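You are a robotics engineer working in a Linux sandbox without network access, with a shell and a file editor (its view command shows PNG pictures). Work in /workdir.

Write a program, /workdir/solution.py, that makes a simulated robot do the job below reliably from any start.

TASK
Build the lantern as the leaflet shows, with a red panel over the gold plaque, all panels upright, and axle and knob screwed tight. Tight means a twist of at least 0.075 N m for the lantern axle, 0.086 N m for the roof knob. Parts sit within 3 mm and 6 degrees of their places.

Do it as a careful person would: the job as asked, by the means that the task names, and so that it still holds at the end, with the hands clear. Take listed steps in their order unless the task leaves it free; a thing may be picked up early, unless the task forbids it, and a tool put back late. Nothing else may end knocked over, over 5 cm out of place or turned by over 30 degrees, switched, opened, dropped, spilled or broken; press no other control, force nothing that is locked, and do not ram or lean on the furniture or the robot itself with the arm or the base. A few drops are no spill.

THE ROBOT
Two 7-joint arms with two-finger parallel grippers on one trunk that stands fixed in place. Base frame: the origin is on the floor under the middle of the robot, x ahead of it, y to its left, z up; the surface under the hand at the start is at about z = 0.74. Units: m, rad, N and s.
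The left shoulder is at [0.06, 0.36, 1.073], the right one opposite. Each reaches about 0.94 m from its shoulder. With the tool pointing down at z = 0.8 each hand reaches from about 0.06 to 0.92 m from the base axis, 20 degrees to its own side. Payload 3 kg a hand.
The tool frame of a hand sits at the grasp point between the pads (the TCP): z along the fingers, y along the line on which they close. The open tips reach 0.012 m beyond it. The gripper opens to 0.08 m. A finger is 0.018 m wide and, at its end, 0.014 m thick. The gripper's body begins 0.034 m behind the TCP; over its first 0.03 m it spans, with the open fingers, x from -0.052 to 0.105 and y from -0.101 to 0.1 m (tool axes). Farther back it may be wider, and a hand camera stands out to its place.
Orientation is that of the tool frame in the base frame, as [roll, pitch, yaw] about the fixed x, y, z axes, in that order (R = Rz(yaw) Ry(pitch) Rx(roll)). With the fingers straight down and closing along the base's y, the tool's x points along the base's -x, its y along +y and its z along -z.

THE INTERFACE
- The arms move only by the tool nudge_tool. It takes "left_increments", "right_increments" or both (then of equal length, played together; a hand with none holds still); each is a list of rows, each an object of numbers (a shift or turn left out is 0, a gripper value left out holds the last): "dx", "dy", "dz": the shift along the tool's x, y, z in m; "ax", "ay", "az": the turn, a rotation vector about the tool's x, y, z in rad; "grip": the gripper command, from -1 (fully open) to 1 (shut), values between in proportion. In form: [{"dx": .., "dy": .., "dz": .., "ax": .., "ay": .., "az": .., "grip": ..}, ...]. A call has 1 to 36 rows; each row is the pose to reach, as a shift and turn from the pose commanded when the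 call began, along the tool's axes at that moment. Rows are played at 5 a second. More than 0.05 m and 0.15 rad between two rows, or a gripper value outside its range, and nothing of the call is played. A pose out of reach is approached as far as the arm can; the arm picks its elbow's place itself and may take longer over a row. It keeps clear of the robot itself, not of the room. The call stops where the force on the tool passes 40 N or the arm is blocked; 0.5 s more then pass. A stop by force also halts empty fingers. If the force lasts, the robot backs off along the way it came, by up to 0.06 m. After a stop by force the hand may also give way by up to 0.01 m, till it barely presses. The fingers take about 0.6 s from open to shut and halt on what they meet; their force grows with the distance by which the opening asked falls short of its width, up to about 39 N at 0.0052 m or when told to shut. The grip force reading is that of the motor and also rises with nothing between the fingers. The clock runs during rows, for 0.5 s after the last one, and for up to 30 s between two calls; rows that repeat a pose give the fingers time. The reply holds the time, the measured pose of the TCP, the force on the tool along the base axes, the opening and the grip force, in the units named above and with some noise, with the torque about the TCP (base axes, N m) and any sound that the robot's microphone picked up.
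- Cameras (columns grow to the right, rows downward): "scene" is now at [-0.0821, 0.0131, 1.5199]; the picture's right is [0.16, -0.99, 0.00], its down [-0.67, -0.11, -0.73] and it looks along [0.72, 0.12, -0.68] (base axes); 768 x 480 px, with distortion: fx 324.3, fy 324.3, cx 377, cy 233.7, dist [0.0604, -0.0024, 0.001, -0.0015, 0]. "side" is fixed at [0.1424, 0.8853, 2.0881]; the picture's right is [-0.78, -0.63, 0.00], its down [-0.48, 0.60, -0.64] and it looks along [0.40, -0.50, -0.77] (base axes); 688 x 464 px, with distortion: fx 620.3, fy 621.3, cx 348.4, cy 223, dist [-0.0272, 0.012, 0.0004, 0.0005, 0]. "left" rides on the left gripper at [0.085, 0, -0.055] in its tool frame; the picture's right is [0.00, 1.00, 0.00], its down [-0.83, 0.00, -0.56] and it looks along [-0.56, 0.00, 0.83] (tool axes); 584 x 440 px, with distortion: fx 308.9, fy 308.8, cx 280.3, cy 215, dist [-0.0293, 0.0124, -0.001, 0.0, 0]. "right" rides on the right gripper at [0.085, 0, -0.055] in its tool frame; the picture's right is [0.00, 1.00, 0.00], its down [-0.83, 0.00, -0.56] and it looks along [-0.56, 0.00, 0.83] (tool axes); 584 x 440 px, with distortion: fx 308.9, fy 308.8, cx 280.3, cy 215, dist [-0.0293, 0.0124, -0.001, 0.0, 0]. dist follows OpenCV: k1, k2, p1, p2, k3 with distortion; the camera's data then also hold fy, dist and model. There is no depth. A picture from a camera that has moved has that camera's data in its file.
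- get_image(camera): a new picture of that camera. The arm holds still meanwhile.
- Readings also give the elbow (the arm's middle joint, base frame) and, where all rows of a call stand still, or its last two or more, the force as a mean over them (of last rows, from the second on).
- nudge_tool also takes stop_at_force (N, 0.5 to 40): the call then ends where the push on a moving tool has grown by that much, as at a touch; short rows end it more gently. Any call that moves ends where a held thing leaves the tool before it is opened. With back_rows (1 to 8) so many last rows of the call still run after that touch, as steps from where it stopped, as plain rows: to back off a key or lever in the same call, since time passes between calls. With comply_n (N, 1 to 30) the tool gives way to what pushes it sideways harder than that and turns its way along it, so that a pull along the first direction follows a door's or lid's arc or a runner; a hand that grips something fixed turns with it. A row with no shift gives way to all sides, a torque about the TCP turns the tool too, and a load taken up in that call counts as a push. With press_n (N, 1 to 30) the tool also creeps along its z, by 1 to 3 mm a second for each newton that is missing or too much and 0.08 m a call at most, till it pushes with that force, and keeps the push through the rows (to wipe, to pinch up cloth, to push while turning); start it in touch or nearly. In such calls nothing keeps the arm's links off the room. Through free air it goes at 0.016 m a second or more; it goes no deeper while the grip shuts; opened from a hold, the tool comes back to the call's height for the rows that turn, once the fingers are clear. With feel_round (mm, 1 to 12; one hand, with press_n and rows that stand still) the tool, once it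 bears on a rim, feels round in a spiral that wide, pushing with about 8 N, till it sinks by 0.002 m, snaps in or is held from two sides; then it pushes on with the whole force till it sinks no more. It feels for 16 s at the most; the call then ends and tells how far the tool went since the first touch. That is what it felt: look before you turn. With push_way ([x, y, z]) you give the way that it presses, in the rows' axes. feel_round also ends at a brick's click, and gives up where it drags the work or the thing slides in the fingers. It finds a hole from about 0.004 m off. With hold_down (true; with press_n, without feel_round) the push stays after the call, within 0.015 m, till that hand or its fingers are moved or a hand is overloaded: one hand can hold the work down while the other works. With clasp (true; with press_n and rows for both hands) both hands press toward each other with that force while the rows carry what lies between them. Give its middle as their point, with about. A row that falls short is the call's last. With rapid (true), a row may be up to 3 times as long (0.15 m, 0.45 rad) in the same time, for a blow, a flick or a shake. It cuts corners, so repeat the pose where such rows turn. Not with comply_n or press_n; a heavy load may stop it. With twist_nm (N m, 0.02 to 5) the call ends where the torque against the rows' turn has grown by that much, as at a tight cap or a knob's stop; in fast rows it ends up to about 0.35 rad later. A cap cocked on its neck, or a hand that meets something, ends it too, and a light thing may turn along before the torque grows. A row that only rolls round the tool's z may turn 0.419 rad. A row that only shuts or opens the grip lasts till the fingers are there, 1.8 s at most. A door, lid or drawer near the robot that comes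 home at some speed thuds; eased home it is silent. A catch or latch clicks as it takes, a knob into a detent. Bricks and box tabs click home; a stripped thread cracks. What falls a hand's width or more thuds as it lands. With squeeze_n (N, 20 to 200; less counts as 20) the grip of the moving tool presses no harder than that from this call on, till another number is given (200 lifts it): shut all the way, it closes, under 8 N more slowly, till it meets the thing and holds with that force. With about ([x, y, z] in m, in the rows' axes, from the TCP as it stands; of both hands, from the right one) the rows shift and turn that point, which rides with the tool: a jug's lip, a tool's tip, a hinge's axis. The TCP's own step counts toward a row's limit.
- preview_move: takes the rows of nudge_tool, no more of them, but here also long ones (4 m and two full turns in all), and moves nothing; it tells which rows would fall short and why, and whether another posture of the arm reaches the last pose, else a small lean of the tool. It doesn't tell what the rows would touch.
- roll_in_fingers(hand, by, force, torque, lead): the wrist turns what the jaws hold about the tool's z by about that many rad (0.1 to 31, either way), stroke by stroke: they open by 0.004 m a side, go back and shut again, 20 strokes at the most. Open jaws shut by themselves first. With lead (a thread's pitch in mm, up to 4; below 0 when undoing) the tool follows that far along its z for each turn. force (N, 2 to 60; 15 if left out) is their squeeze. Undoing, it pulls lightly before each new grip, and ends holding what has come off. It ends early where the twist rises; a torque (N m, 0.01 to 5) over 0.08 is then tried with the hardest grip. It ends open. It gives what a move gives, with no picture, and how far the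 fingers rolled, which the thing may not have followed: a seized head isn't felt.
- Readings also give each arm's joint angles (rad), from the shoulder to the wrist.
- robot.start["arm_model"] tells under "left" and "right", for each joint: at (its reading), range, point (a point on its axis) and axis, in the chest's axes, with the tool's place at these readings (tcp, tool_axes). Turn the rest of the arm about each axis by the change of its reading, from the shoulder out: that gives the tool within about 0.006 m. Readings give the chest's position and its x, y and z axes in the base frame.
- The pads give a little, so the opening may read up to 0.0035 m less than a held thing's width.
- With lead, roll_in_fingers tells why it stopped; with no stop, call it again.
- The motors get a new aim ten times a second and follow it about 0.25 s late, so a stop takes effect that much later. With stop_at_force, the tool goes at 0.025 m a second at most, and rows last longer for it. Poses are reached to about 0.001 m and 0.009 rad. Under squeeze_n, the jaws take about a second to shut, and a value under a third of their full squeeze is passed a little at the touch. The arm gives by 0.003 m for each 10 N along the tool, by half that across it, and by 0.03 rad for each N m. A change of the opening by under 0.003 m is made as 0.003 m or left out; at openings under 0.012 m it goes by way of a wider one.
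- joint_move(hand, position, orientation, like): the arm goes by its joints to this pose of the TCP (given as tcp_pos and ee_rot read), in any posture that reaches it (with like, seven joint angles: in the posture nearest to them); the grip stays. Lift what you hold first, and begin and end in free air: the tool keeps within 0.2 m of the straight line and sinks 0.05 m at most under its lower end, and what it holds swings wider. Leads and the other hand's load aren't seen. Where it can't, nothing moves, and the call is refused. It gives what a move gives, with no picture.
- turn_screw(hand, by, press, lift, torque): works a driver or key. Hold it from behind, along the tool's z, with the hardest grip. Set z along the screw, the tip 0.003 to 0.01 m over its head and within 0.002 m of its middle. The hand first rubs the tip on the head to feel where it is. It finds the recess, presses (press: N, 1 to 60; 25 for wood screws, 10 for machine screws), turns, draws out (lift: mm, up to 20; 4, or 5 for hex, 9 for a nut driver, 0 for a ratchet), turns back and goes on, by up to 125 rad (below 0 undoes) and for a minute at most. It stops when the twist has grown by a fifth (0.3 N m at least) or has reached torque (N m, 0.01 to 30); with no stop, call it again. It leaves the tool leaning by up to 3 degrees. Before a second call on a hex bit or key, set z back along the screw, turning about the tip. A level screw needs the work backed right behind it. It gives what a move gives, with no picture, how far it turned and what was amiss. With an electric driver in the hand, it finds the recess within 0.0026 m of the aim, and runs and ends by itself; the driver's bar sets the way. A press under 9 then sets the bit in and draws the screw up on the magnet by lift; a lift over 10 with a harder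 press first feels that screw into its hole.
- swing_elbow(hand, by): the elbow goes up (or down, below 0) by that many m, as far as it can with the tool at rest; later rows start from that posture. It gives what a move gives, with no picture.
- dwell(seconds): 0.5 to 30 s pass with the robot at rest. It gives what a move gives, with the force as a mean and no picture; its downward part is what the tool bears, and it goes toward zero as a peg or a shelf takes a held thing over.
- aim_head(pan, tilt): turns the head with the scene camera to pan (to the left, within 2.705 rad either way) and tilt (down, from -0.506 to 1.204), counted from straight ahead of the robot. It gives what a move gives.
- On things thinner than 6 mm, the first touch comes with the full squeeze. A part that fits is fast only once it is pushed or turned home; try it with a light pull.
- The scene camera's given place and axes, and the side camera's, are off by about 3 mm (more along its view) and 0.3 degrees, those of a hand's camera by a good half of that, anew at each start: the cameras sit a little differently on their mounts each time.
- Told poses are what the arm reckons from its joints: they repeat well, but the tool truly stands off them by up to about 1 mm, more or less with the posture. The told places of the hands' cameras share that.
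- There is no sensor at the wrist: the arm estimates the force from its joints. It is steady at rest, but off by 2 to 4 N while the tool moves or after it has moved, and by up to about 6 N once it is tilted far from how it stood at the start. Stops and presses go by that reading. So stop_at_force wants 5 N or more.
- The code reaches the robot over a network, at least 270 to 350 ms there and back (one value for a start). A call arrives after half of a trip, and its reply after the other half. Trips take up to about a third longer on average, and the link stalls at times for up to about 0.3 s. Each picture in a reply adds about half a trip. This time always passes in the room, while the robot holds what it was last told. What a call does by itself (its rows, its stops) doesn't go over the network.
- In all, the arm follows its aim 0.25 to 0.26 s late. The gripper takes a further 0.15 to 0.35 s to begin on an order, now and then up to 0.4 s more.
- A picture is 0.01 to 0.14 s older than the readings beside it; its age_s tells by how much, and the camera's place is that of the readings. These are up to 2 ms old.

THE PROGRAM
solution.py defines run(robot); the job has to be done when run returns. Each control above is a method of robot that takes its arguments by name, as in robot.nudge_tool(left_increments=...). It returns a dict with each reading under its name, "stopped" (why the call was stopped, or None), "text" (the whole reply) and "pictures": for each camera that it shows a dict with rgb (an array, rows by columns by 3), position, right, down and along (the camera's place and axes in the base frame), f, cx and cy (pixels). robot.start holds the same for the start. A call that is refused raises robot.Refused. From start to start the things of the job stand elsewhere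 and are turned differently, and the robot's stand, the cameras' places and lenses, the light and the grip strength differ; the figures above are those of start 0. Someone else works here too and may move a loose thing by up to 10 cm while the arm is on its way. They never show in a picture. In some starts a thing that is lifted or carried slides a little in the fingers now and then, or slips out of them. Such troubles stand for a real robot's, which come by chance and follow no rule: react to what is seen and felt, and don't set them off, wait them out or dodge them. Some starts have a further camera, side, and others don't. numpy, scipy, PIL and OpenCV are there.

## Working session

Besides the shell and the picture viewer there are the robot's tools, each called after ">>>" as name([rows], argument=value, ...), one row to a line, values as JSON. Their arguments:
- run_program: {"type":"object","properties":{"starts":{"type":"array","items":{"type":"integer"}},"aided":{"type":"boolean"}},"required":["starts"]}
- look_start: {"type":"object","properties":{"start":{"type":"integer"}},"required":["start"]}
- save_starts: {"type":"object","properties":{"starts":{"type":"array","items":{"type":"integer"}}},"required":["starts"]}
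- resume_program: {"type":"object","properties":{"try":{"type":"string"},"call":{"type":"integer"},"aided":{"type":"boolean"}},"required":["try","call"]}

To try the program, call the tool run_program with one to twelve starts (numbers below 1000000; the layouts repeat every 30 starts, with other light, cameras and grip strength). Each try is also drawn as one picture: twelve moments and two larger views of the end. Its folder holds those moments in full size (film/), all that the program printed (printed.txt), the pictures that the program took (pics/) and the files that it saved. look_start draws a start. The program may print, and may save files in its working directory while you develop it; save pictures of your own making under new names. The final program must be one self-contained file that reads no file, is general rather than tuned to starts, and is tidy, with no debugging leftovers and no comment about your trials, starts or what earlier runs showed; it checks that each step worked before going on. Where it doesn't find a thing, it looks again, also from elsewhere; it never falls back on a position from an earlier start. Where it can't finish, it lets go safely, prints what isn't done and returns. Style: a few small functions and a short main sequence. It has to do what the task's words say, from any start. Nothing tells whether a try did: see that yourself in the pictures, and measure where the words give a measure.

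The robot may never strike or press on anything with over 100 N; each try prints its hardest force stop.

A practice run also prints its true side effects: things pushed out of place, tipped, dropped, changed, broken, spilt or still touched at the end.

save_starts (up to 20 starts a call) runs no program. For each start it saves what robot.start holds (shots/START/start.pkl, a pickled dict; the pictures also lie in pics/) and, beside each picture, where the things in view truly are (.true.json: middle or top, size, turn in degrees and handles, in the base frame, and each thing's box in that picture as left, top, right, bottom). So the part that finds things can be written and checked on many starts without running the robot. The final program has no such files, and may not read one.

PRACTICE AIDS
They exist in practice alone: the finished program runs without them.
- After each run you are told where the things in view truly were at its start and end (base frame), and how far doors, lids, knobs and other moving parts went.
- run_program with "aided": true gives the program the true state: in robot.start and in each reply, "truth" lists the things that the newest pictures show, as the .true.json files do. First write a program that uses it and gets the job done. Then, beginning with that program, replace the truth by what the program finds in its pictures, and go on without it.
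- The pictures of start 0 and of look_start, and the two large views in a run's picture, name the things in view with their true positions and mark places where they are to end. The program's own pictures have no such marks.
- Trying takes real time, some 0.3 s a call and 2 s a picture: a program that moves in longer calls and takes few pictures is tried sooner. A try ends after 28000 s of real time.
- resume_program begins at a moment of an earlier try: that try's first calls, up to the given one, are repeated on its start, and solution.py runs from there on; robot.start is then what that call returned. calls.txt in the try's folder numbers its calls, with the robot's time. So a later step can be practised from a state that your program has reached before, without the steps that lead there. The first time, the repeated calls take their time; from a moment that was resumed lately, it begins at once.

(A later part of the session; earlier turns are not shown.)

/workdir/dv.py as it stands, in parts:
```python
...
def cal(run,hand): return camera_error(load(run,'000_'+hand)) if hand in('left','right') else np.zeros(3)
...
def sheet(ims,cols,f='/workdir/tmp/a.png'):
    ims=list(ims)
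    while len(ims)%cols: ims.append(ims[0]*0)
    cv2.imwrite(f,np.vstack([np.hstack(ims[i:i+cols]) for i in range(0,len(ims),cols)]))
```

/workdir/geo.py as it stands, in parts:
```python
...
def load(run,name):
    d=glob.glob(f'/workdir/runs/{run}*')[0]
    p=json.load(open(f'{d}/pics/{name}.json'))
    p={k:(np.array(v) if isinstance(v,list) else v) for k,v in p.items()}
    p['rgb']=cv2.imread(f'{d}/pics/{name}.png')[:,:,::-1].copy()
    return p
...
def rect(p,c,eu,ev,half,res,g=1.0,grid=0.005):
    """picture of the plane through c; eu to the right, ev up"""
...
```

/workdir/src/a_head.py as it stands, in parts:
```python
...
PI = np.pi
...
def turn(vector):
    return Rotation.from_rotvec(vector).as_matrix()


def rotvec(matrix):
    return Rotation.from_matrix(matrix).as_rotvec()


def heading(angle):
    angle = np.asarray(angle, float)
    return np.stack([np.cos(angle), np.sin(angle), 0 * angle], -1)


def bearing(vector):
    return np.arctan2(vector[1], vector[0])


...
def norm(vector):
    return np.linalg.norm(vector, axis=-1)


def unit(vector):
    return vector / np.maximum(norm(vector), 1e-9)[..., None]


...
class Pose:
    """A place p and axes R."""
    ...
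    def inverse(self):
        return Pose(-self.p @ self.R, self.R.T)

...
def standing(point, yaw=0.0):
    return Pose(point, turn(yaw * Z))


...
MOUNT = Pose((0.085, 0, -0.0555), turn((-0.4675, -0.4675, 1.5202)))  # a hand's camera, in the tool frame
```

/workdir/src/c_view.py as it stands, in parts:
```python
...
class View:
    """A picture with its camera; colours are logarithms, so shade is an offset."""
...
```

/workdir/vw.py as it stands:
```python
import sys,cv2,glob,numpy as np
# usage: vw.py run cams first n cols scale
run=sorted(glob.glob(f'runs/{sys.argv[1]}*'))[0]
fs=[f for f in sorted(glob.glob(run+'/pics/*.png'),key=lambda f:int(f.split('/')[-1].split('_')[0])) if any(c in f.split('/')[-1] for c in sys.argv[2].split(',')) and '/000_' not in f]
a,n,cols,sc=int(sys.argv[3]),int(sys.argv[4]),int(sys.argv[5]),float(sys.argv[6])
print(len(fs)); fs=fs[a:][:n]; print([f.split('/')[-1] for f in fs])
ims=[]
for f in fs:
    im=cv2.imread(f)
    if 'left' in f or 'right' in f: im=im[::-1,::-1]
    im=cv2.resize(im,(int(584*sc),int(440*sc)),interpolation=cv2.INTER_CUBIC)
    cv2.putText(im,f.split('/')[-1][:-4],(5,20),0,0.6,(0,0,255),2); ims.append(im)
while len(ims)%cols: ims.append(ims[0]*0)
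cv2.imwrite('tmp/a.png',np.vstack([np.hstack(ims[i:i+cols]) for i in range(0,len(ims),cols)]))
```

View /workdir/tmp/a.png

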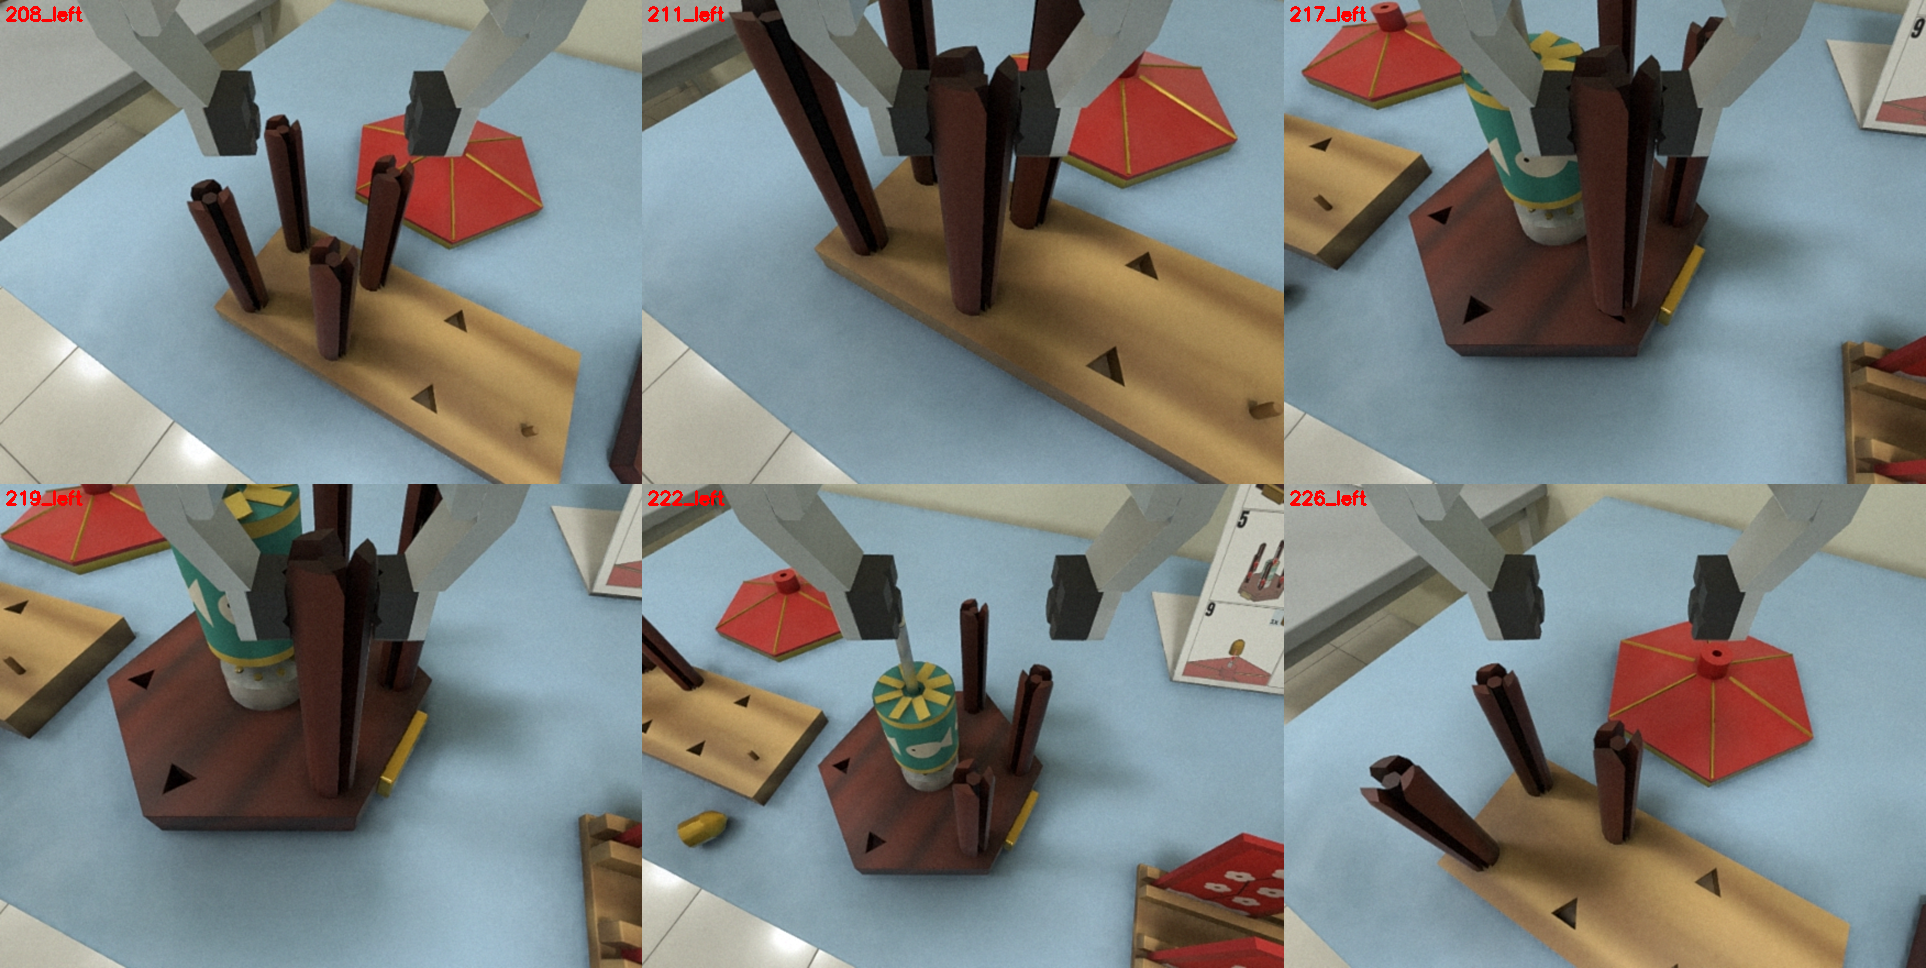

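```bash
cd /workdir; ls runs/005*/pics runs/006*/pics | grep png | tr '\n' ' '; python - <<'E'
exec(open('dv.py').read())
from geo import rect
ims=[]
for run,n,c in (('016','226_left',(0.562,0.405,0.887)),('016','208_left',(0.562,0.33,0.887)),('016','211_left',(0.562,0.33,0.887)),('016','226_left',(0.628,0.405,0.887))):
    p=load(run,n); p['position']=View(p,cal('010','left')).camera.p
    ims.append(rect(p,c,(1,0,0),(0,1,0),0.018,0.00008,g=0.45,grid=0.004))
sheet(ims,4)
E
```

```text
000_left.png 000_right.png 000_scene.png 000_side.png 005_left.png 007_left.png 009_left.png 013_left.png 016_left.png 018_left.png 021_left.png 025_left.png 027_left.png 030_left.png 034_left.png 038_right.png 042_right.png 047_right.png 051_right.png 054_right.png 000_left.png 000_right.png 000_scene.png 000_side.png 006_left.png 009_left.png 012_left.png 015_left.png 018_right.png 020_right.png 023_right.png 026_right.png 029_right.png 032_right.png 034_right.png 037_right.png 
```

View /workdir/tmp/a.png

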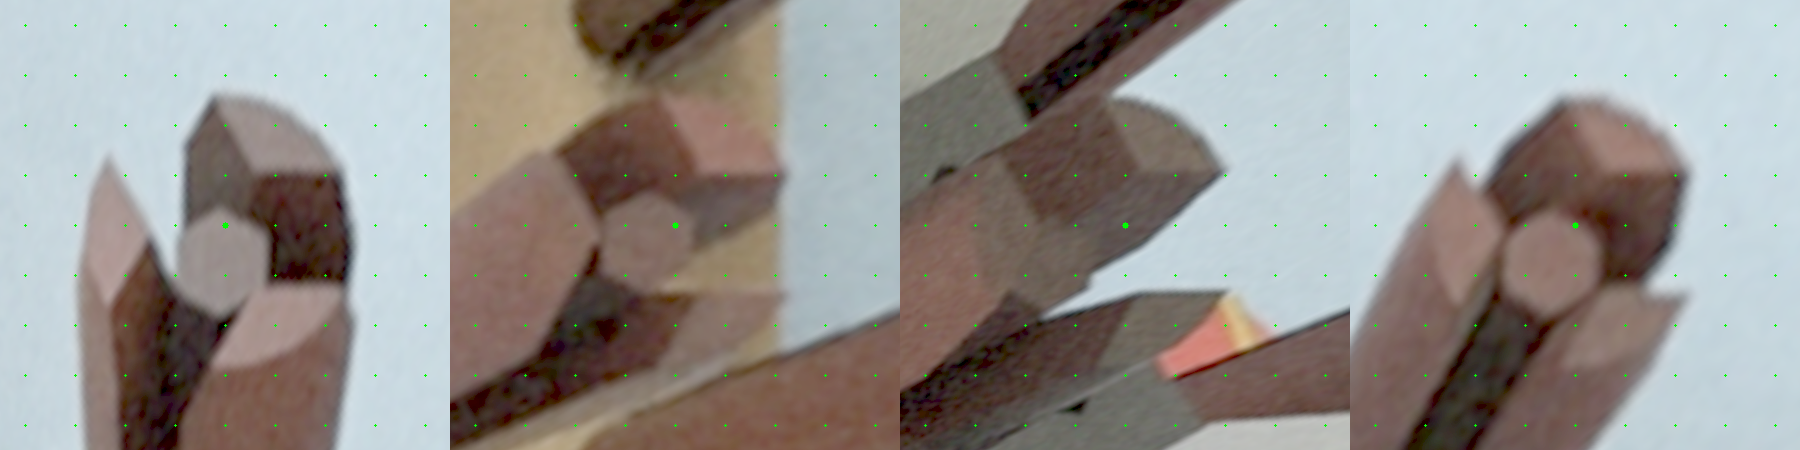

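```bash
cd /workdir; ls runs/010*/pics runs/013*/pics runs/014*/pics runs/018*/pics runs/019*/pics runs/020*/pics | grep -E 'png|:' | tr '\n' ' '; python vw.py 010 left,right 0 8 4 0.8; cp tmp/a.png tmp/b.png;  python vw.py 014 left,right 0 12 4 0.8
```

```text
runs/010_start4/pics: 000_left.png 000_right.png 000_scene.png 000_side.png 002_left.png 004_left.png 007_left.png 009_left.png 011_left.png 012_side.png 015_left.png 018_left.png runs/013_start4/pics: 048_left.png 054_left.png 059_left.png 065_left.png 071_left.png 076_left.png 080_left.png 083_left.png 086_left.png 090_left.png 093_left.png 096_left.png 102_left.png 108_left.png 113_left.png 119_left.png 124_left.png runs/014_start4/pics: 132_right.png 134_right.png 137_right.png 140_right.png 142_right.png 144_right.png 147_right.png 148_scene.png 151_right.png 153_right.png 155_right.png 159_right.png 161_right.png 163_right.png 165_right.png 166_scene.png runs/018_start4/pics: 387_right.png 391_left.png 395_left.png 400_left.png 401_scene.png 403_left.png 405_left.png 407_left.png 410_left.png 413_left.png 418_left.png 424_left.png 427_left.png 430_left.png 432_left.png 433_scene.png 435_left.png 438_left.png runs/019_start4/pics: 440_left.png 445_left.png 450_left.png 452_left.png 454_left.png 456_left.png 460_left.png 462_left.png 466_left.png 468_left.png runs/020_start4/pics: 470_left.png 472_left.png 475_left.png 477_left.png 480_left.png 482_left.png 485_left.png 487_left.png 490_left.png 7
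['002_left.png', '004_left.png', '007_left.png', '009_left.png', '011_left.png', '015_left.png', '018_left.png']
14
['132_right.png', '134_right.png', '137_right.png', '140_right.png', '142_right.png', '144_right.png', '147_right.png', '151_right.png', '153_right.png', '155_right.png', '159_right.png', '161_right.png']
```

View /workdir/tmp/b.png

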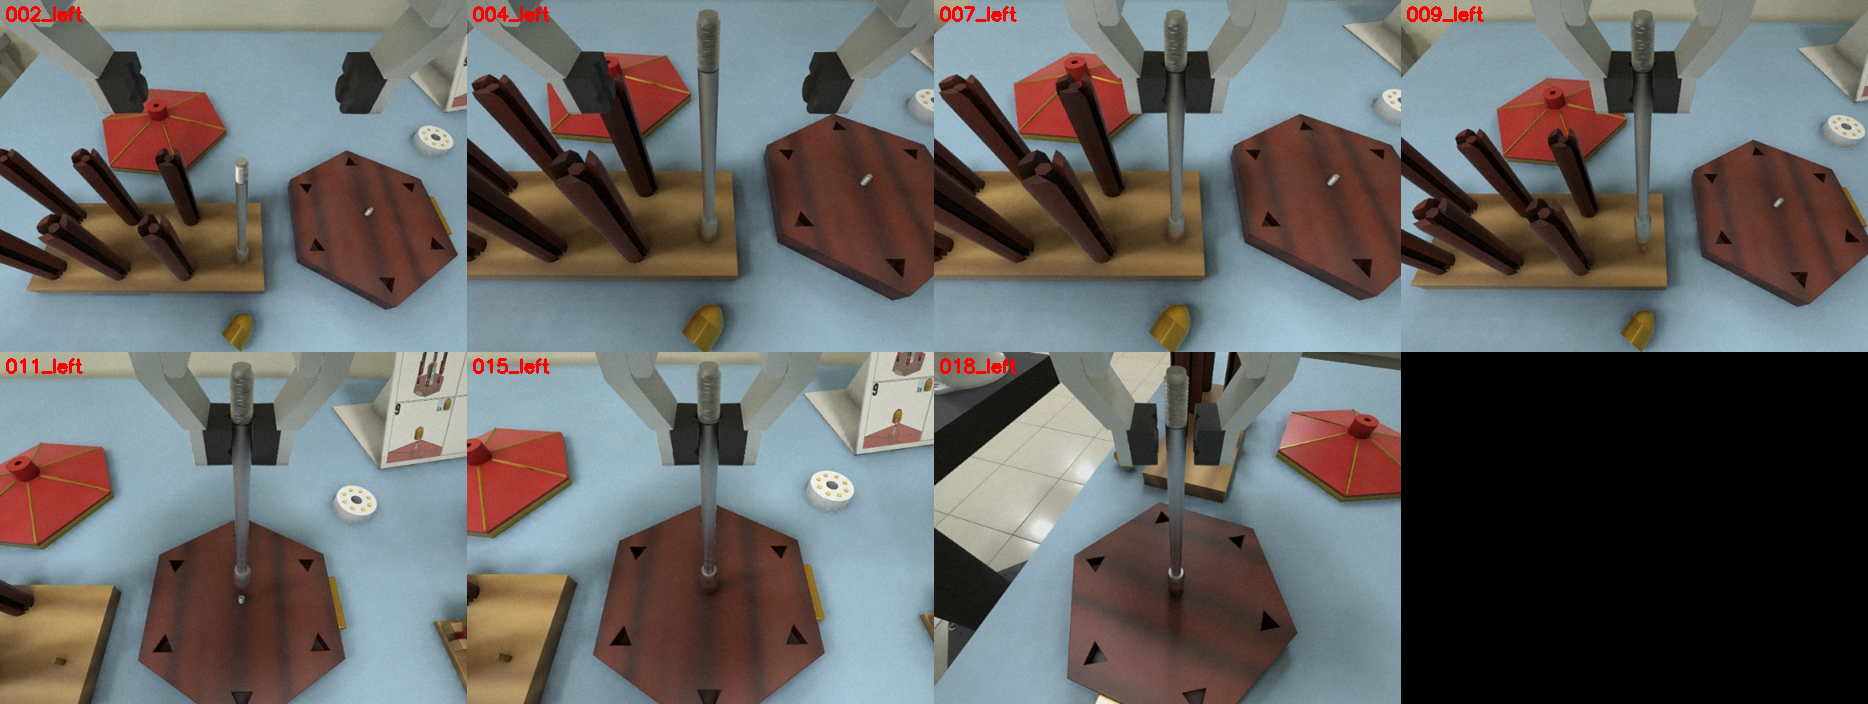

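View /workdir/tmp/a.png

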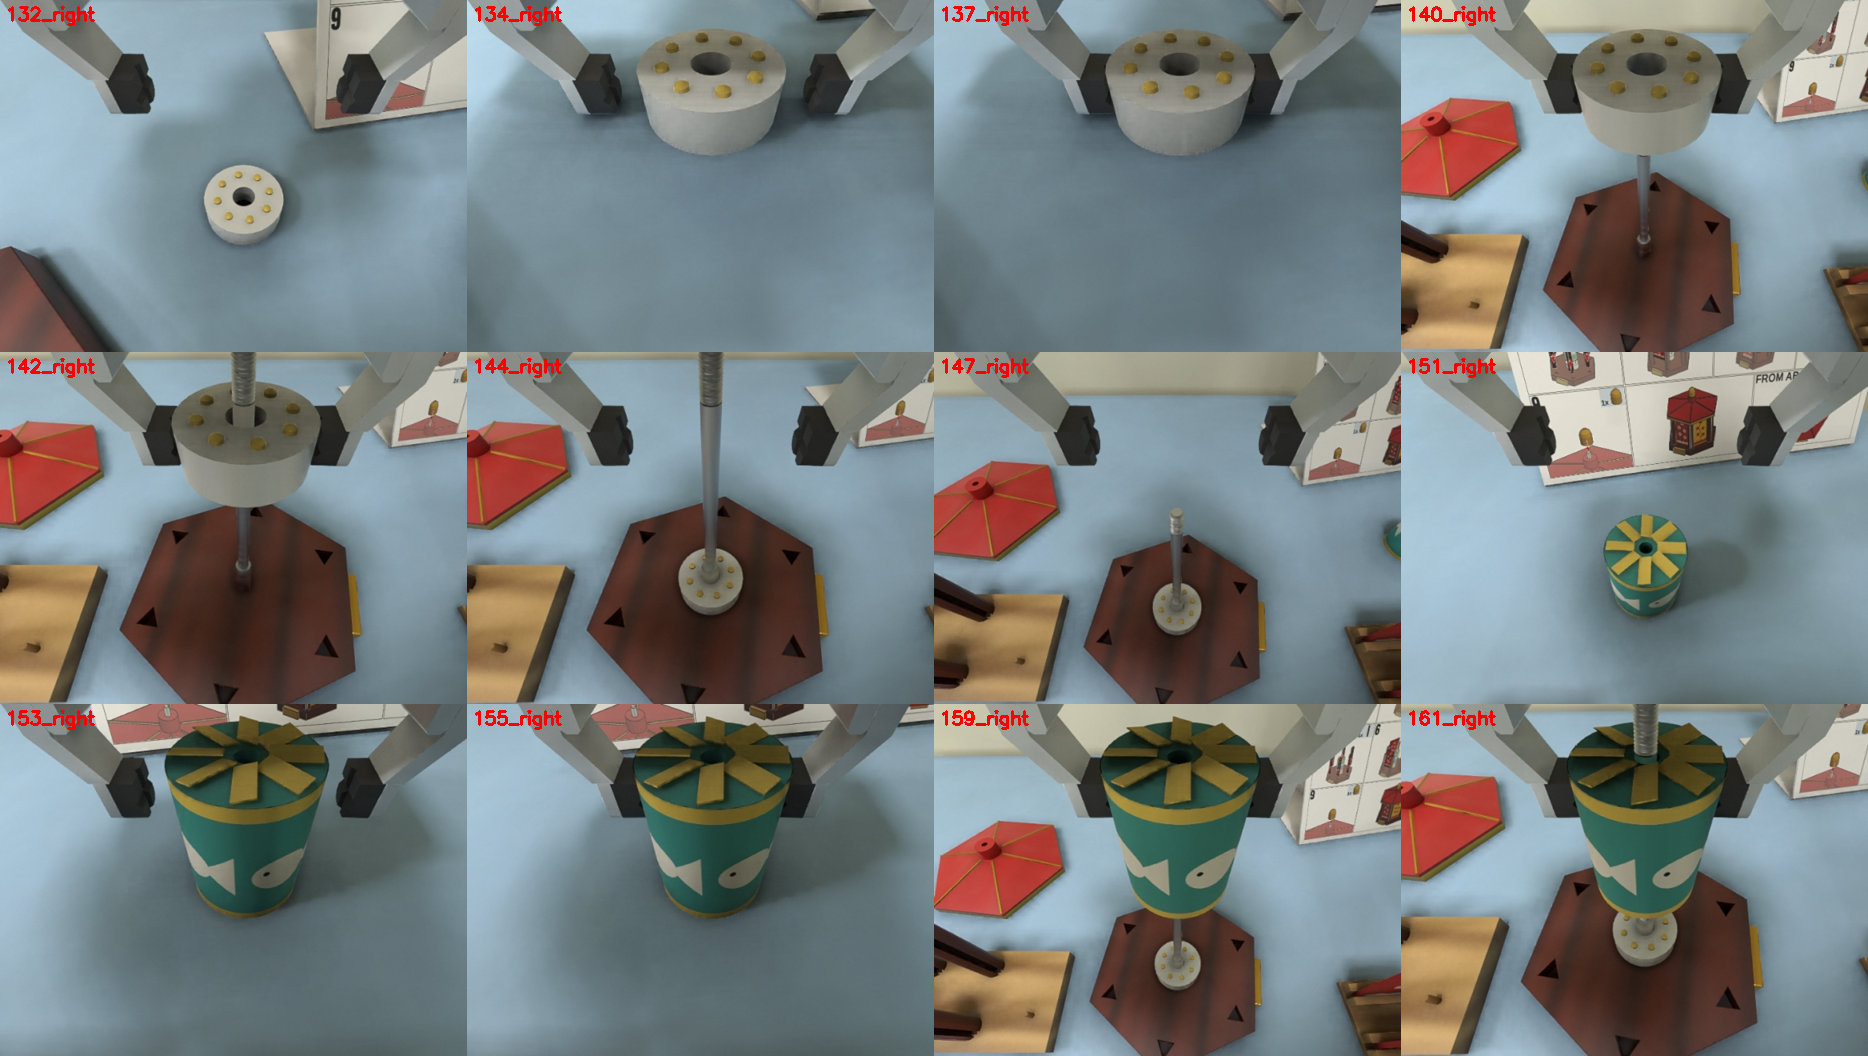

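```bash
cd /workdir; python - <<'E'
import cv2,numpy as np,glob
from geo import load
fs=sorted(glob.glob('runs/017*/pics/*right.png'))
print([f[-13:-4] for f in fs][:6],len(fs))
L=[('017',f[-13:-4]) for f in fs[15:20]]+[('018','391_left'),('018','395_left'),('019','440_left'),('018','410_left'),('019','454_left'),('019','456_left'),('019','466_left')]
ims=[]
for r,n in L:
    im=cv2.resize(load(r,n)['rgb'][::-1,::-1,::-1],None,fx=.8,fy=.8); cv2.putText(im,n,(5,20),0,0.6,(0,0,255),2); ims.append(im)
cv2.imwrite('tmp/a.png',np.vstack([np.hstack(ims[i:i+4]) for i in range(0,12,4)]))
E
```

```text
['280_right', '283_right', '290_right', '292_right', '295_right', '298_right'] 30
```

View /workdir/tmp/a.png

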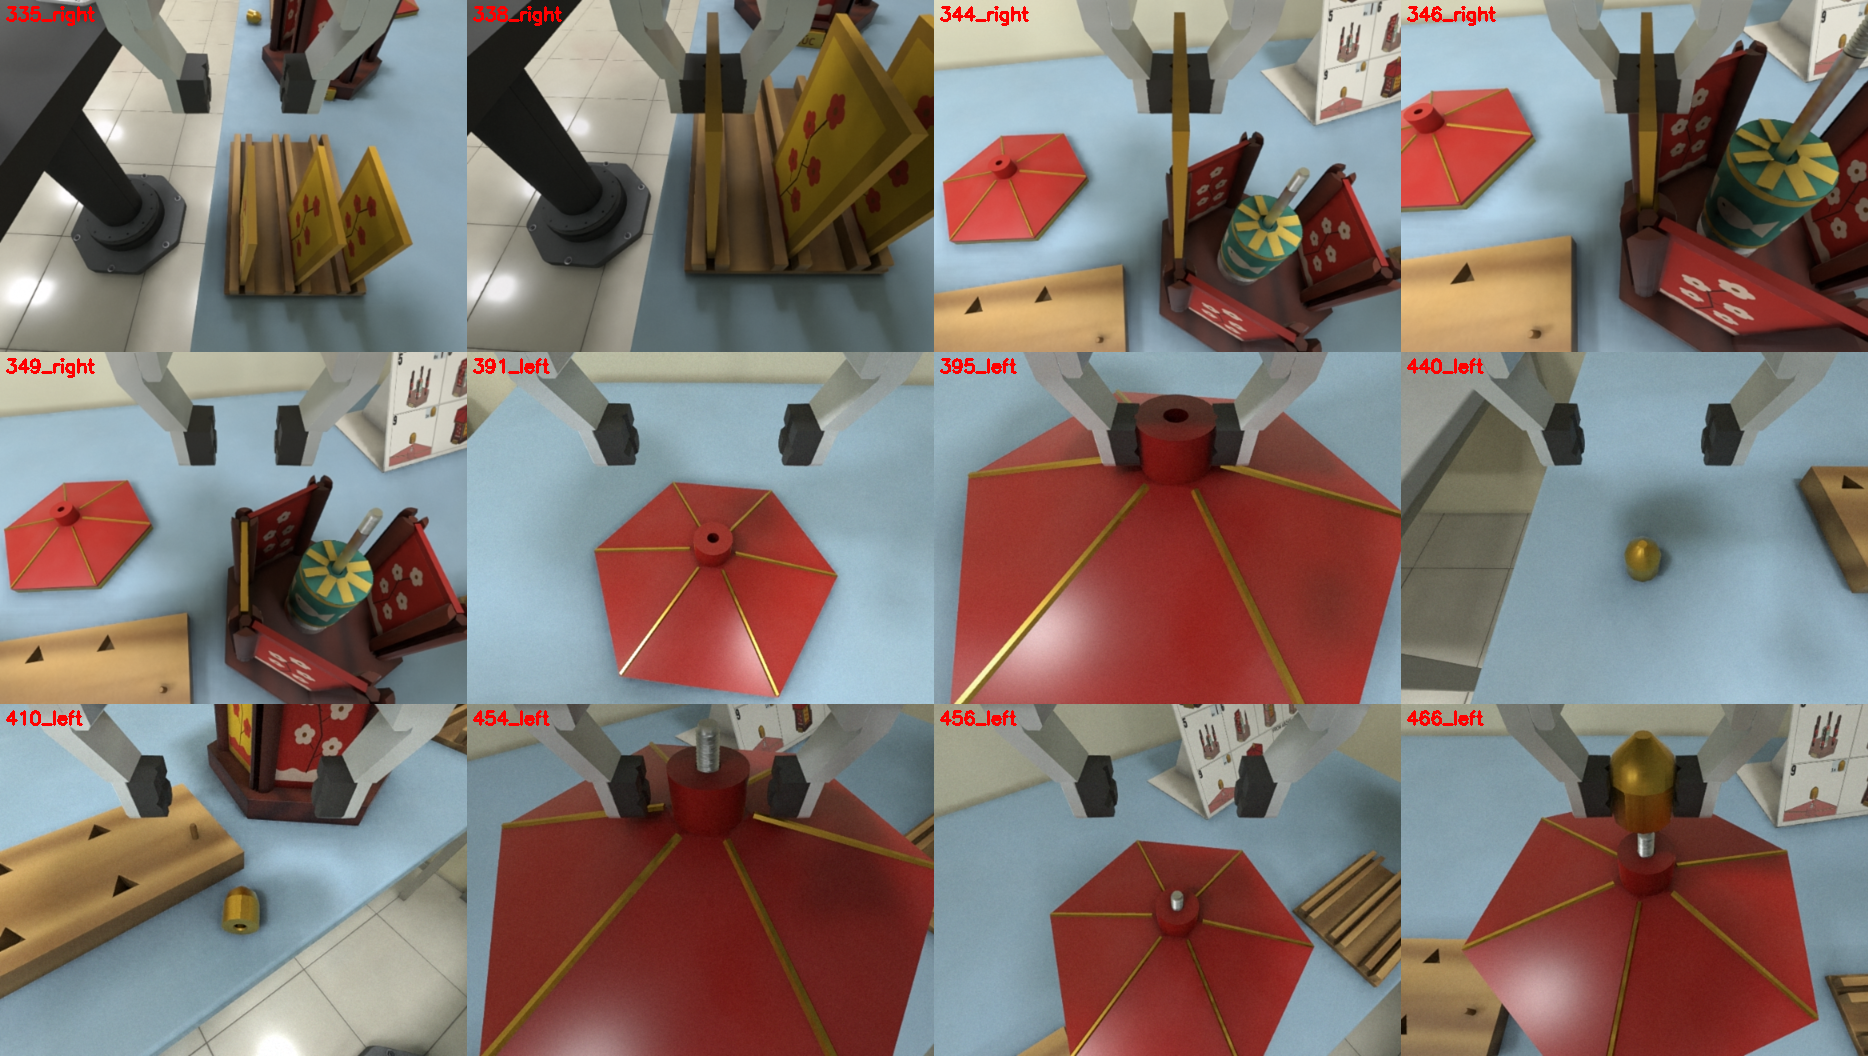

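```bash
cd /workdir; cp src/c_view.py tmp/c_view_old.py; cp src/d_models.py tmp/d_models_old.py
cat > src/c_view.py <<'E'
# ---------------------------------------------------------------- pictures

class View:
    """A picture with its camera; colours are logarithms, so shade is an offset."""

    def __init__(self, picture, shift=(0, 0, 0)):
        self.camera = Pose(picture["position"], np.array([picture[k] for k in ("right", "down", "along")]).T)
        self.camera = self.camera @ Pose(shift)
        self.focal = np.array([picture["f"], picture.get("fy", picture["f"])])
        self.centre = np.array([picture["cx"], picture["cy"]])
        self.dist = picture.get("dist", np.zeros(5))
        self.colour = np.log(cv2.GaussianBlur(picture["rgb"].astype(np.float32), (0, 0), 0.7) + 12)
        self.free = np.ones(self.colour.shape[:2], np.float32)

    def project(self, points):
        local = self.camera.inverse() @ points
        xy = np.clip(local[..., :2] / np.maximum(local[..., 2:], 1e-3), -1.6, 1.6)
        x, y, r2 = xy[..., 0], xy[..., 1], (xy ** 2).sum(-1)
        k1, k2, p1, p2, k3 = self.dist
        xy = xy * (1 + r2 * (k1 + r2 * (k2 + r2 * k3)))[..., None]
        xy += np.stack([2 * p1 * x * y + p2 * (r2 + 2 * x * x), p1 * (r2 + 2 * y * y) + 2 * p2 * x * y], -1)
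        return xy * self.focal + self.centre

    def without(self, *bodies):
        """The same view, less what these convex bodies cover."""
        other = copy.copy(self)
        other.free = self.free.copy()
        for points in bodies:
            cv2.fillConvexPoly(other.free, cv2.convexHull(self.project(points).round().astype(np.int32)), 0)
        return other


def sample(image, pixels):
    pixels = pixels.astype(np.float32)
    return cv2.remap(image, pixels[..., 0], pixels[..., 1], cv2.INTER_LINEAR)


def find_edges(view, points, tangents, contrast, reach):
    """For points on a model's edges: the normal in the picture, the edge's offset along it, its strength.

    contrast weighs the three colours so that they rise toward the right of the tangent; zeros take any edge.
    """
    pixels = view.project(points)
    along = unit(view.project(points + 1e-4 * tangents) - pixels)
    normal = along[:, ::-1] * [-1, 1]
    steps = np.arange(-reach - 1.5, reach + 1.6, 0.5)
    line = pixels[:, None] + steps[:, None] * normal[:, None]
    profile = sum(sample(view.colour, line + side * along[:, None]) for side in (-1, 0, 1)) / 3
    rise = (profile[:, 4:] - profile[:, :-4]) / 2
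    rise = np.where(contrast.any(1)[:, None], np.einsum("nsc,nc->ns", rise, contrast), norm(rise) / 1.7)
    peak = (rise[:, 1:-1] >= rise[:, :-2]) & (rise[:, 1:-1] >= rise[:, 2:])
    merit = peak * np.sqrt(rise[:, 1:-1].clip(0)) * np.exp(-0.5 * (steps[3:-3] / reach) ** 2)
    best, rows = merit.argmax(1) + 1, np.arange(len(points))
    before, top, after = (rise[rows, best + k] for k in (-1, 0, 1))
    between = np.clip(0.25 * (before - after) / np.minimum(before - 2 * top + after, -1e-6), -0.5, 0.5)
    seen = sample(view.free, line[:, [0, len(steps) // 2, -1]]).min(1) > 0.99
    return normal, steps[2:-2][best] + between, np.clip(top / 0.06 - 0.3, 0, 1) * (merit.max(1) > 0) * seen, seen


def fit(views, shape, pose, spread, frame=None, start=0, reaches=(8, 5, 3, 2, 2)):
    """Moves a thing till its shape's edges lie on the pictures' edges; gives its pose and the share that do.

    spread is how far it may shift along and turn about the axes of frame.
    """
    frame, spread, value = frame or Pose(pose.p), np.array(spread, float), np.zeros(6) + start
    inner = frame.inverse() @ pose

    def moved(x):
        return frame @ Pose(x[:3] * spread[:3], turn(x[3:] * spread[3:])) @ inner

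    for reach in reaches:
        now, near = moved(value), [moved(value + step) for step in np.eye(6) / 100]
        rows, hits, count = [], 0, 0
        for view in views:
            points, tangents, contrast = map(np.concatenate, zip(*shape(now.inverse() @ view.camera.p)))
            normal, gap, weight, seen = find_edges(view, now @ points, tangents @ now.R.T, contrast, reach)
            slopes = (view.project(np.array([other @ points for other in near])) - view.project(now @ points)) * 100
            rows.append(np.c_[(slopes * normal).sum(2).T, gap, weight])
            hits, count = hits + weight[abs(gap) < 1.2].sum(), count + seen.sum()
        rows = np.vstack(rows)
        slopes, gap, weight, step = rows[:, :6], rows[:, 6], rows[:, 7], np.zeros(6)
        for scale in (0.6, 0.4, 0.25, 0.2):
            trust = weight / (1 + ((gap - slopes @ step) / (scale * reach)) ** 2) ** 2 / 2
            step = np.linalg.solve((slopes.T * trust) @ slopes + np.eye(6), (slopes.T * trust) @ gap - value)
        value = value + step
    return moved(value), hits / max(count, 0.4 * len(rows))


def best_fit(views, shape, pose, spread, frame=None):
    """The best of fits begun all over the spread."""
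    starts = [np.zeros(6)] + [s * step for step, size in zip(np.eye(6), spread) for s in (1, -1) if size]
    tries = [fit(views, shape, pose, spread, frame, start) for start in starts]
    found, _ = max(tries, key=lambda result: result[1])
    return max(tries[0], fit(views, shape, found, spread, frame, reaches=(3, 2, 2)), key=lambda result: result[1])


E
sed -i 's/^import cv2$/import copy\n\nimport cv2/' src/a_head.py
cat > src/d_models.py <<'E'
# ---------------------------------------------------------------- shapes: the edges that a camera at eye sees

LIGHTER, BLUER, REDDER, ANY = np.ones(3) / 3, np.array([-0.6, 0, 0.6]), np.array([0.6, -0.6, 0]), np.zeros(3)
GOLDEN = np.array([0, 0.6, -0.6])


def edge(first, last, count, contrast=ANY):
    """Samples of a straight edge: points, tangents and contrast."""
    first, last = np.array(first, float), np.array(last, float)
    points = first + ((np.arange(count) + 1) / (count + 1))[:, None] * (last - first)
    return points, np.tile(unit(last - first), (count, 1)), np.tile(contrast, (count, 1))


def arc(radius, z, count, contrast=ANY, first=0.0, last=2 * PI):
    """Samples of a level circle; seen from above, contrast rises outward."""
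    angle = first + (np.arange(count) + 0.5) / count * (last - first)
    return radius * heading(angle) + z * Z, heading(angle + PI / 2), np.tile(contrast, (count, 1))


def ring(radius, z, sides=16, first=0.0):
    return radius * heading(first + np.arange(sides) * 2 * PI / sides) + z * Z


def outline(corners, count, contrast=ANY):
    return [edge(a, b, count, contrast) for a, b in zip(corners, np.roll(corners, -1, 0))]


def half_seen(eye, radius):
    return np.arccos(min(radius / norm(eye[:2]), 1))


def flanks(eye, radius, low, high, count, contrast=ANY):
    """The two outlines of an upright cylinder."""
    left, right = (radius * heading(bearing(eye) + s * half_seen(eye, radius)) for s in (-1, 1))
    return [edge(left + high * Z, left + low * Z, count, contrast), edge(right + low * Z, right + high * Z, count, contrast)]


def near_rim(eye, radius, z, count, contrast=ANY):
    return arc(radius, z, count, contrast, bearing(eye) - half_seen(eye, radius), bearing(eye) + half_seen(eye, radius))


def far_rim(eye, radius, z, count, contrast=ANY):
    return arc(radius, z, count, contrast, bearing(eye) + half_seen(eye, radius), bearing(eye) - half_seen(eye, radius) + 2 * PI)


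def silhouette(eye, points, spacing, contrast):
    """The outline of the convex body that these points span."""
    ahead = unit(points.mean(0) - eye)
    right = unit(np.cross(ahead, (0.3, 0.5, 0.8)))
    rays = points - eye
    flat = np.c_[rays @ right, rays @ np.cross(ahead, right)] / (rays @ ahead)[:, None]
    corners = points[cv2.convexHull(flat.astype(np.float32), clockwise=True, returnPoints=False)[:, 0]]
    return [edge(a, b, 1 + int(norm(b - a) / spacing), contrast) for a, b in zip(corners, np.roll(corners, -1, 0))]


def pads_shape(eye):
    """The dark pads of the open fingers, in the tool frame."""
    parts = []
    for s in (1, -1):
        parts += [edge((0.0085, s * 0.0495, 0.0096), (0.0085, s * 0.0495, -0.0058), 16, -s * LIGHTER),
                  edge((0.0085, s * 0.0481, -0.0058), (-0.0081, s * 0.0481, -0.0058), 14, -s * LIGHTER),
                  edge((0.0085, s * 0.042, 0.0096), (0.0085, s * 0.0495, 0.0096), 8, -s * LIGHTER),
                  edge((-0.0081, s * 0.0481, -0.0058), (-0.0081, s * 0.042, -0.0058), 8, -s * LIGHTER)]
    return parts


def camera_error(picture):
    """How far a hand's camera sits from its told place, in its own axes, by where it sees the open pads."""
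    view = View(picture)
    tool = view.camera @ MOUNT.inverse()
    found, _ = best_fit([view], pads_shape, tool, [0.003] * 3 + [0] * 3, tool)
    return (tool.p - found.p) @ view.camera.R


E
cat >> dv.py <<'E'
def samples(shape,pose,v):
    pts=np.concatenate([e[0] for e in shape(pose.inverse()@v.camera.p)]); return pose@pts
def draw(v,rgb,pts,sc=2,col=(0,255,0),im=None,g=0.7):
    if im is None: im=cv2.resize((255*(rgb[:,:,::-1]/255.)**g).astype(np.uint8),None,fx=sc,fy=sc,interpolation=cv2.INTER_CUBIC)
    for q in v.project(pts): cv2.circle(im,(int((q[0]+.5)*sc*16-8),int((q[1]+.5)*sc*16-8)),18,col,-1,cv2.LINE_AA,4)
    return im
def crop(v,pts,sc=3,pad=15,size=None,g=0.7):
    im=draw(v,v.rgb,pts,sc,g=g); q=v.project(pts); a=np.clip(q.min(0)-pad,0,None)*sc; b=(q.max(0)+pad)*sc
    im=im[int(a[1]):int(b[1]),int(a[0]):int(b[0])][::-1,::-1]
    if size:
        w,h=(size,size) if np.isscalar(size) else size
        k=min(w/im.shape[1],h/im.shape[0]); im=cv2.resize(im,None,fx=k,fy=k,interpolation=cv2.INTER_AREA)[:h,:w]; o=np.zeros((h,w,3),np.uint8); o[:im.shape[0],:im.shape[1]]=im; return o
    return im
def V(run,name):
    p=load(run,name); h=name.split('_')[1]
    has=glob.glob(f'/workdir/runs/{run}*/pics/000_left.png')
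    v=View(p,cal(run if has else '010',h)); v.rgb=p['rgb']; v.tool=View(p).camera@MOUNT.inverse(); return v
def tilt(P): return rotvec(P.R)
def gfit(groups,shape,k0,ks,reaches=(5,3,3,2,2,2)):
    """groups: [(views,pose,spread)]; shape(eye,k). joint fit of shape params and poses"""
    k0=np.array(k0,float); ks=np.array(ks,float); n=len(k0); N=n+6*len(groups); x=np.zeros(N)
    def P(i,x):
        _,pose,sp=groups[i]; y=x[n+6*i:n+6*i+6]*np.array(sp); return Pose(pose.p+y[:3],turn(y[3:])@pose.R)
    for reach in reaches:
        J=[];G=[];W=[]
        for i,(views,_,_) in enumerate(groups):
            now=P(i,x)
            for v in views:
                eye=now.inverse()@v.camera.p
                def S(x): return list(map(np.concatenate,zip(*shape(eye,k0+x[:n]*ks))))
                pts,tg,c=S(x); nr,gap,w,seen=find_edges(v,now@pts,tg@now.R.T,c,reach); q=v.project(now@pts)
                j=np.zeros((len(pts),N))
                for a in list(range(n))+list(range(n+6*i,n+6*i+6)):
                    y=x.copy(); y[a]+=1e-3; p2=S(y)[0] if a<n else pts
                    if p2.shape==pts.shape: j[:,a]=((v.project(P(i,y)@p2)-q)*nr).sum(1)*1e3
                J.append(j);G.append(gap);W.append(w)
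        J=np.vstack(J);G=np.concatenate(G);W=np.concatenate(W); st=np.zeros(N)
        for sc in (.6,.4,.25,.2):
            t=W/(1+((G-J@st)/(sc*reach))**2)**2/2; H=(J.T*t)@J+np.eye(N); st=np.linalg.solve(H,(J.T*t)@G-x)
        x=x+st
    print('k',k0+x[:n]*ks,'sd mm',np.sqrt(np.diag(np.linalg.inv(H)))[:n]*ks*1e3,'share',round(W[abs(G)<1.2].sum()/len(W),2))
    return k0+x[:n]*ks,[P(i,x) for i in range(len(groups))]
E
python - <<'E'
exec(open('dv.py').read())
print(cal('010','left'),cal('010','right'))
for s in range(30,36): print(cal(f'007_start{s}','left')*1e3,cal(f'007_start{s}','right')*1e3)
def post(eye,k):
    R,Rt,w,h,g,foot=k
    parts=flanks(eye,R,0.014,h-0.009,24,LIGHTER)+[near_rim(eye,R,foot,8,LIGHTER)]
    for a in np.arange(3)*2*PI/3:
        half=np.arcsin(w/Rt); inner=w/np.sin(PI/3)*heading(a+PI/3)+h*Z
        parts+=[arc(Rt,h,5,ANY,a+half,a+2*PI/3-half),edge(inner,Rt*heading(a+half)+h*Z,3),edge(inner,Rt*heading(a+2*PI/3-half)+h*Z,3)]
        for s in (1,-1):
            lip=R*heading(a+s*np.arcsin(g/R))
            if (eye-lip)[:2]@lip[:2]>0.3*R*norm(eye[:2]): parts.append(edge(lip+0.014*Z,lip+(h-0.012)*Z,12,s*LIGHTER))
    return parts
sp=[.002,.002,.002,.01,.01,.05]
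G=[([V('016',n) for n in ns],standing((x,y,0.748),0),sp) for ns,x,y in ((['208_left'],.562,.33),(['211_left'],.562,.33),(['208_left','226_left'],.562,.405),(['208_left','226_left'],.628,.405),(['208_left','226_left'],.628,.33))]
k,Ps=gfit(G,post,[.012,.0108,.0047,.139,.003,.012],[.0005,.001,.0005,1e-5,.0005,.001])
ims=[]
for (vs,_,_),P in zip(G,Ps):
    print(P.p,P@(0,0,.139),tilt(P))
    for v in vs: ims.append(crop(v,samples(lambda e:post(e,k),P,v),4,size=(240,600),g=.5))
sheet(ims,8)
E
```

```text
[-0.0003  0.001   0.0015] [ 0.0013  0.0002 -0.0016]
[-0.6841 -2.4919 -0.2333] [-1.9008 -0.0045 -1.7977]
[0.456  1.0654 0.8788] [1.0437 0.1771 3.0311]
[ 1.5245 -1.0641 -0.3657] [-0.5637 -1.1337 -1.2193]
[ 2.1486  0.4012 -0.5285] [-2.6444 -0.583   2.4271]
[ 0.0679 -0.1666 -1.6214] [-0.4921  1.7939  1.5995]
[-0.3366 -0.5919  0.0931] [ 1.102   0.1886 -0.4977]
k [0.0116 0.0108 0.0047 0.139  0.0028 0.0127] sd mm [0.0687 0.1234 0.102  0.01   0.0969 0.793 ] share 0.85
[0.5616 0.3297 0.7479] [0.5615 0.3295 0.8869] [ 0.0012 -0.0006  0.0156]
[0.5612 0.3305 0.7475] [0.5613 0.33   0.8865] [0.0037 0.0005 0.0174]
[0.5617 0.4051 0.7479] [0.5616 0.4044 0.8869] [ 0.0047 -0.0006 -0.0057]
[0.628  0.4053 0.7476] [0.6277 0.4048 0.8866] [ 0.0036 -0.002   0.0048]
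[0.6278 0.33   0.7478] [0.6274 0.3295 0.8868] [ 0.0035 -0.0028  0.0243]
```

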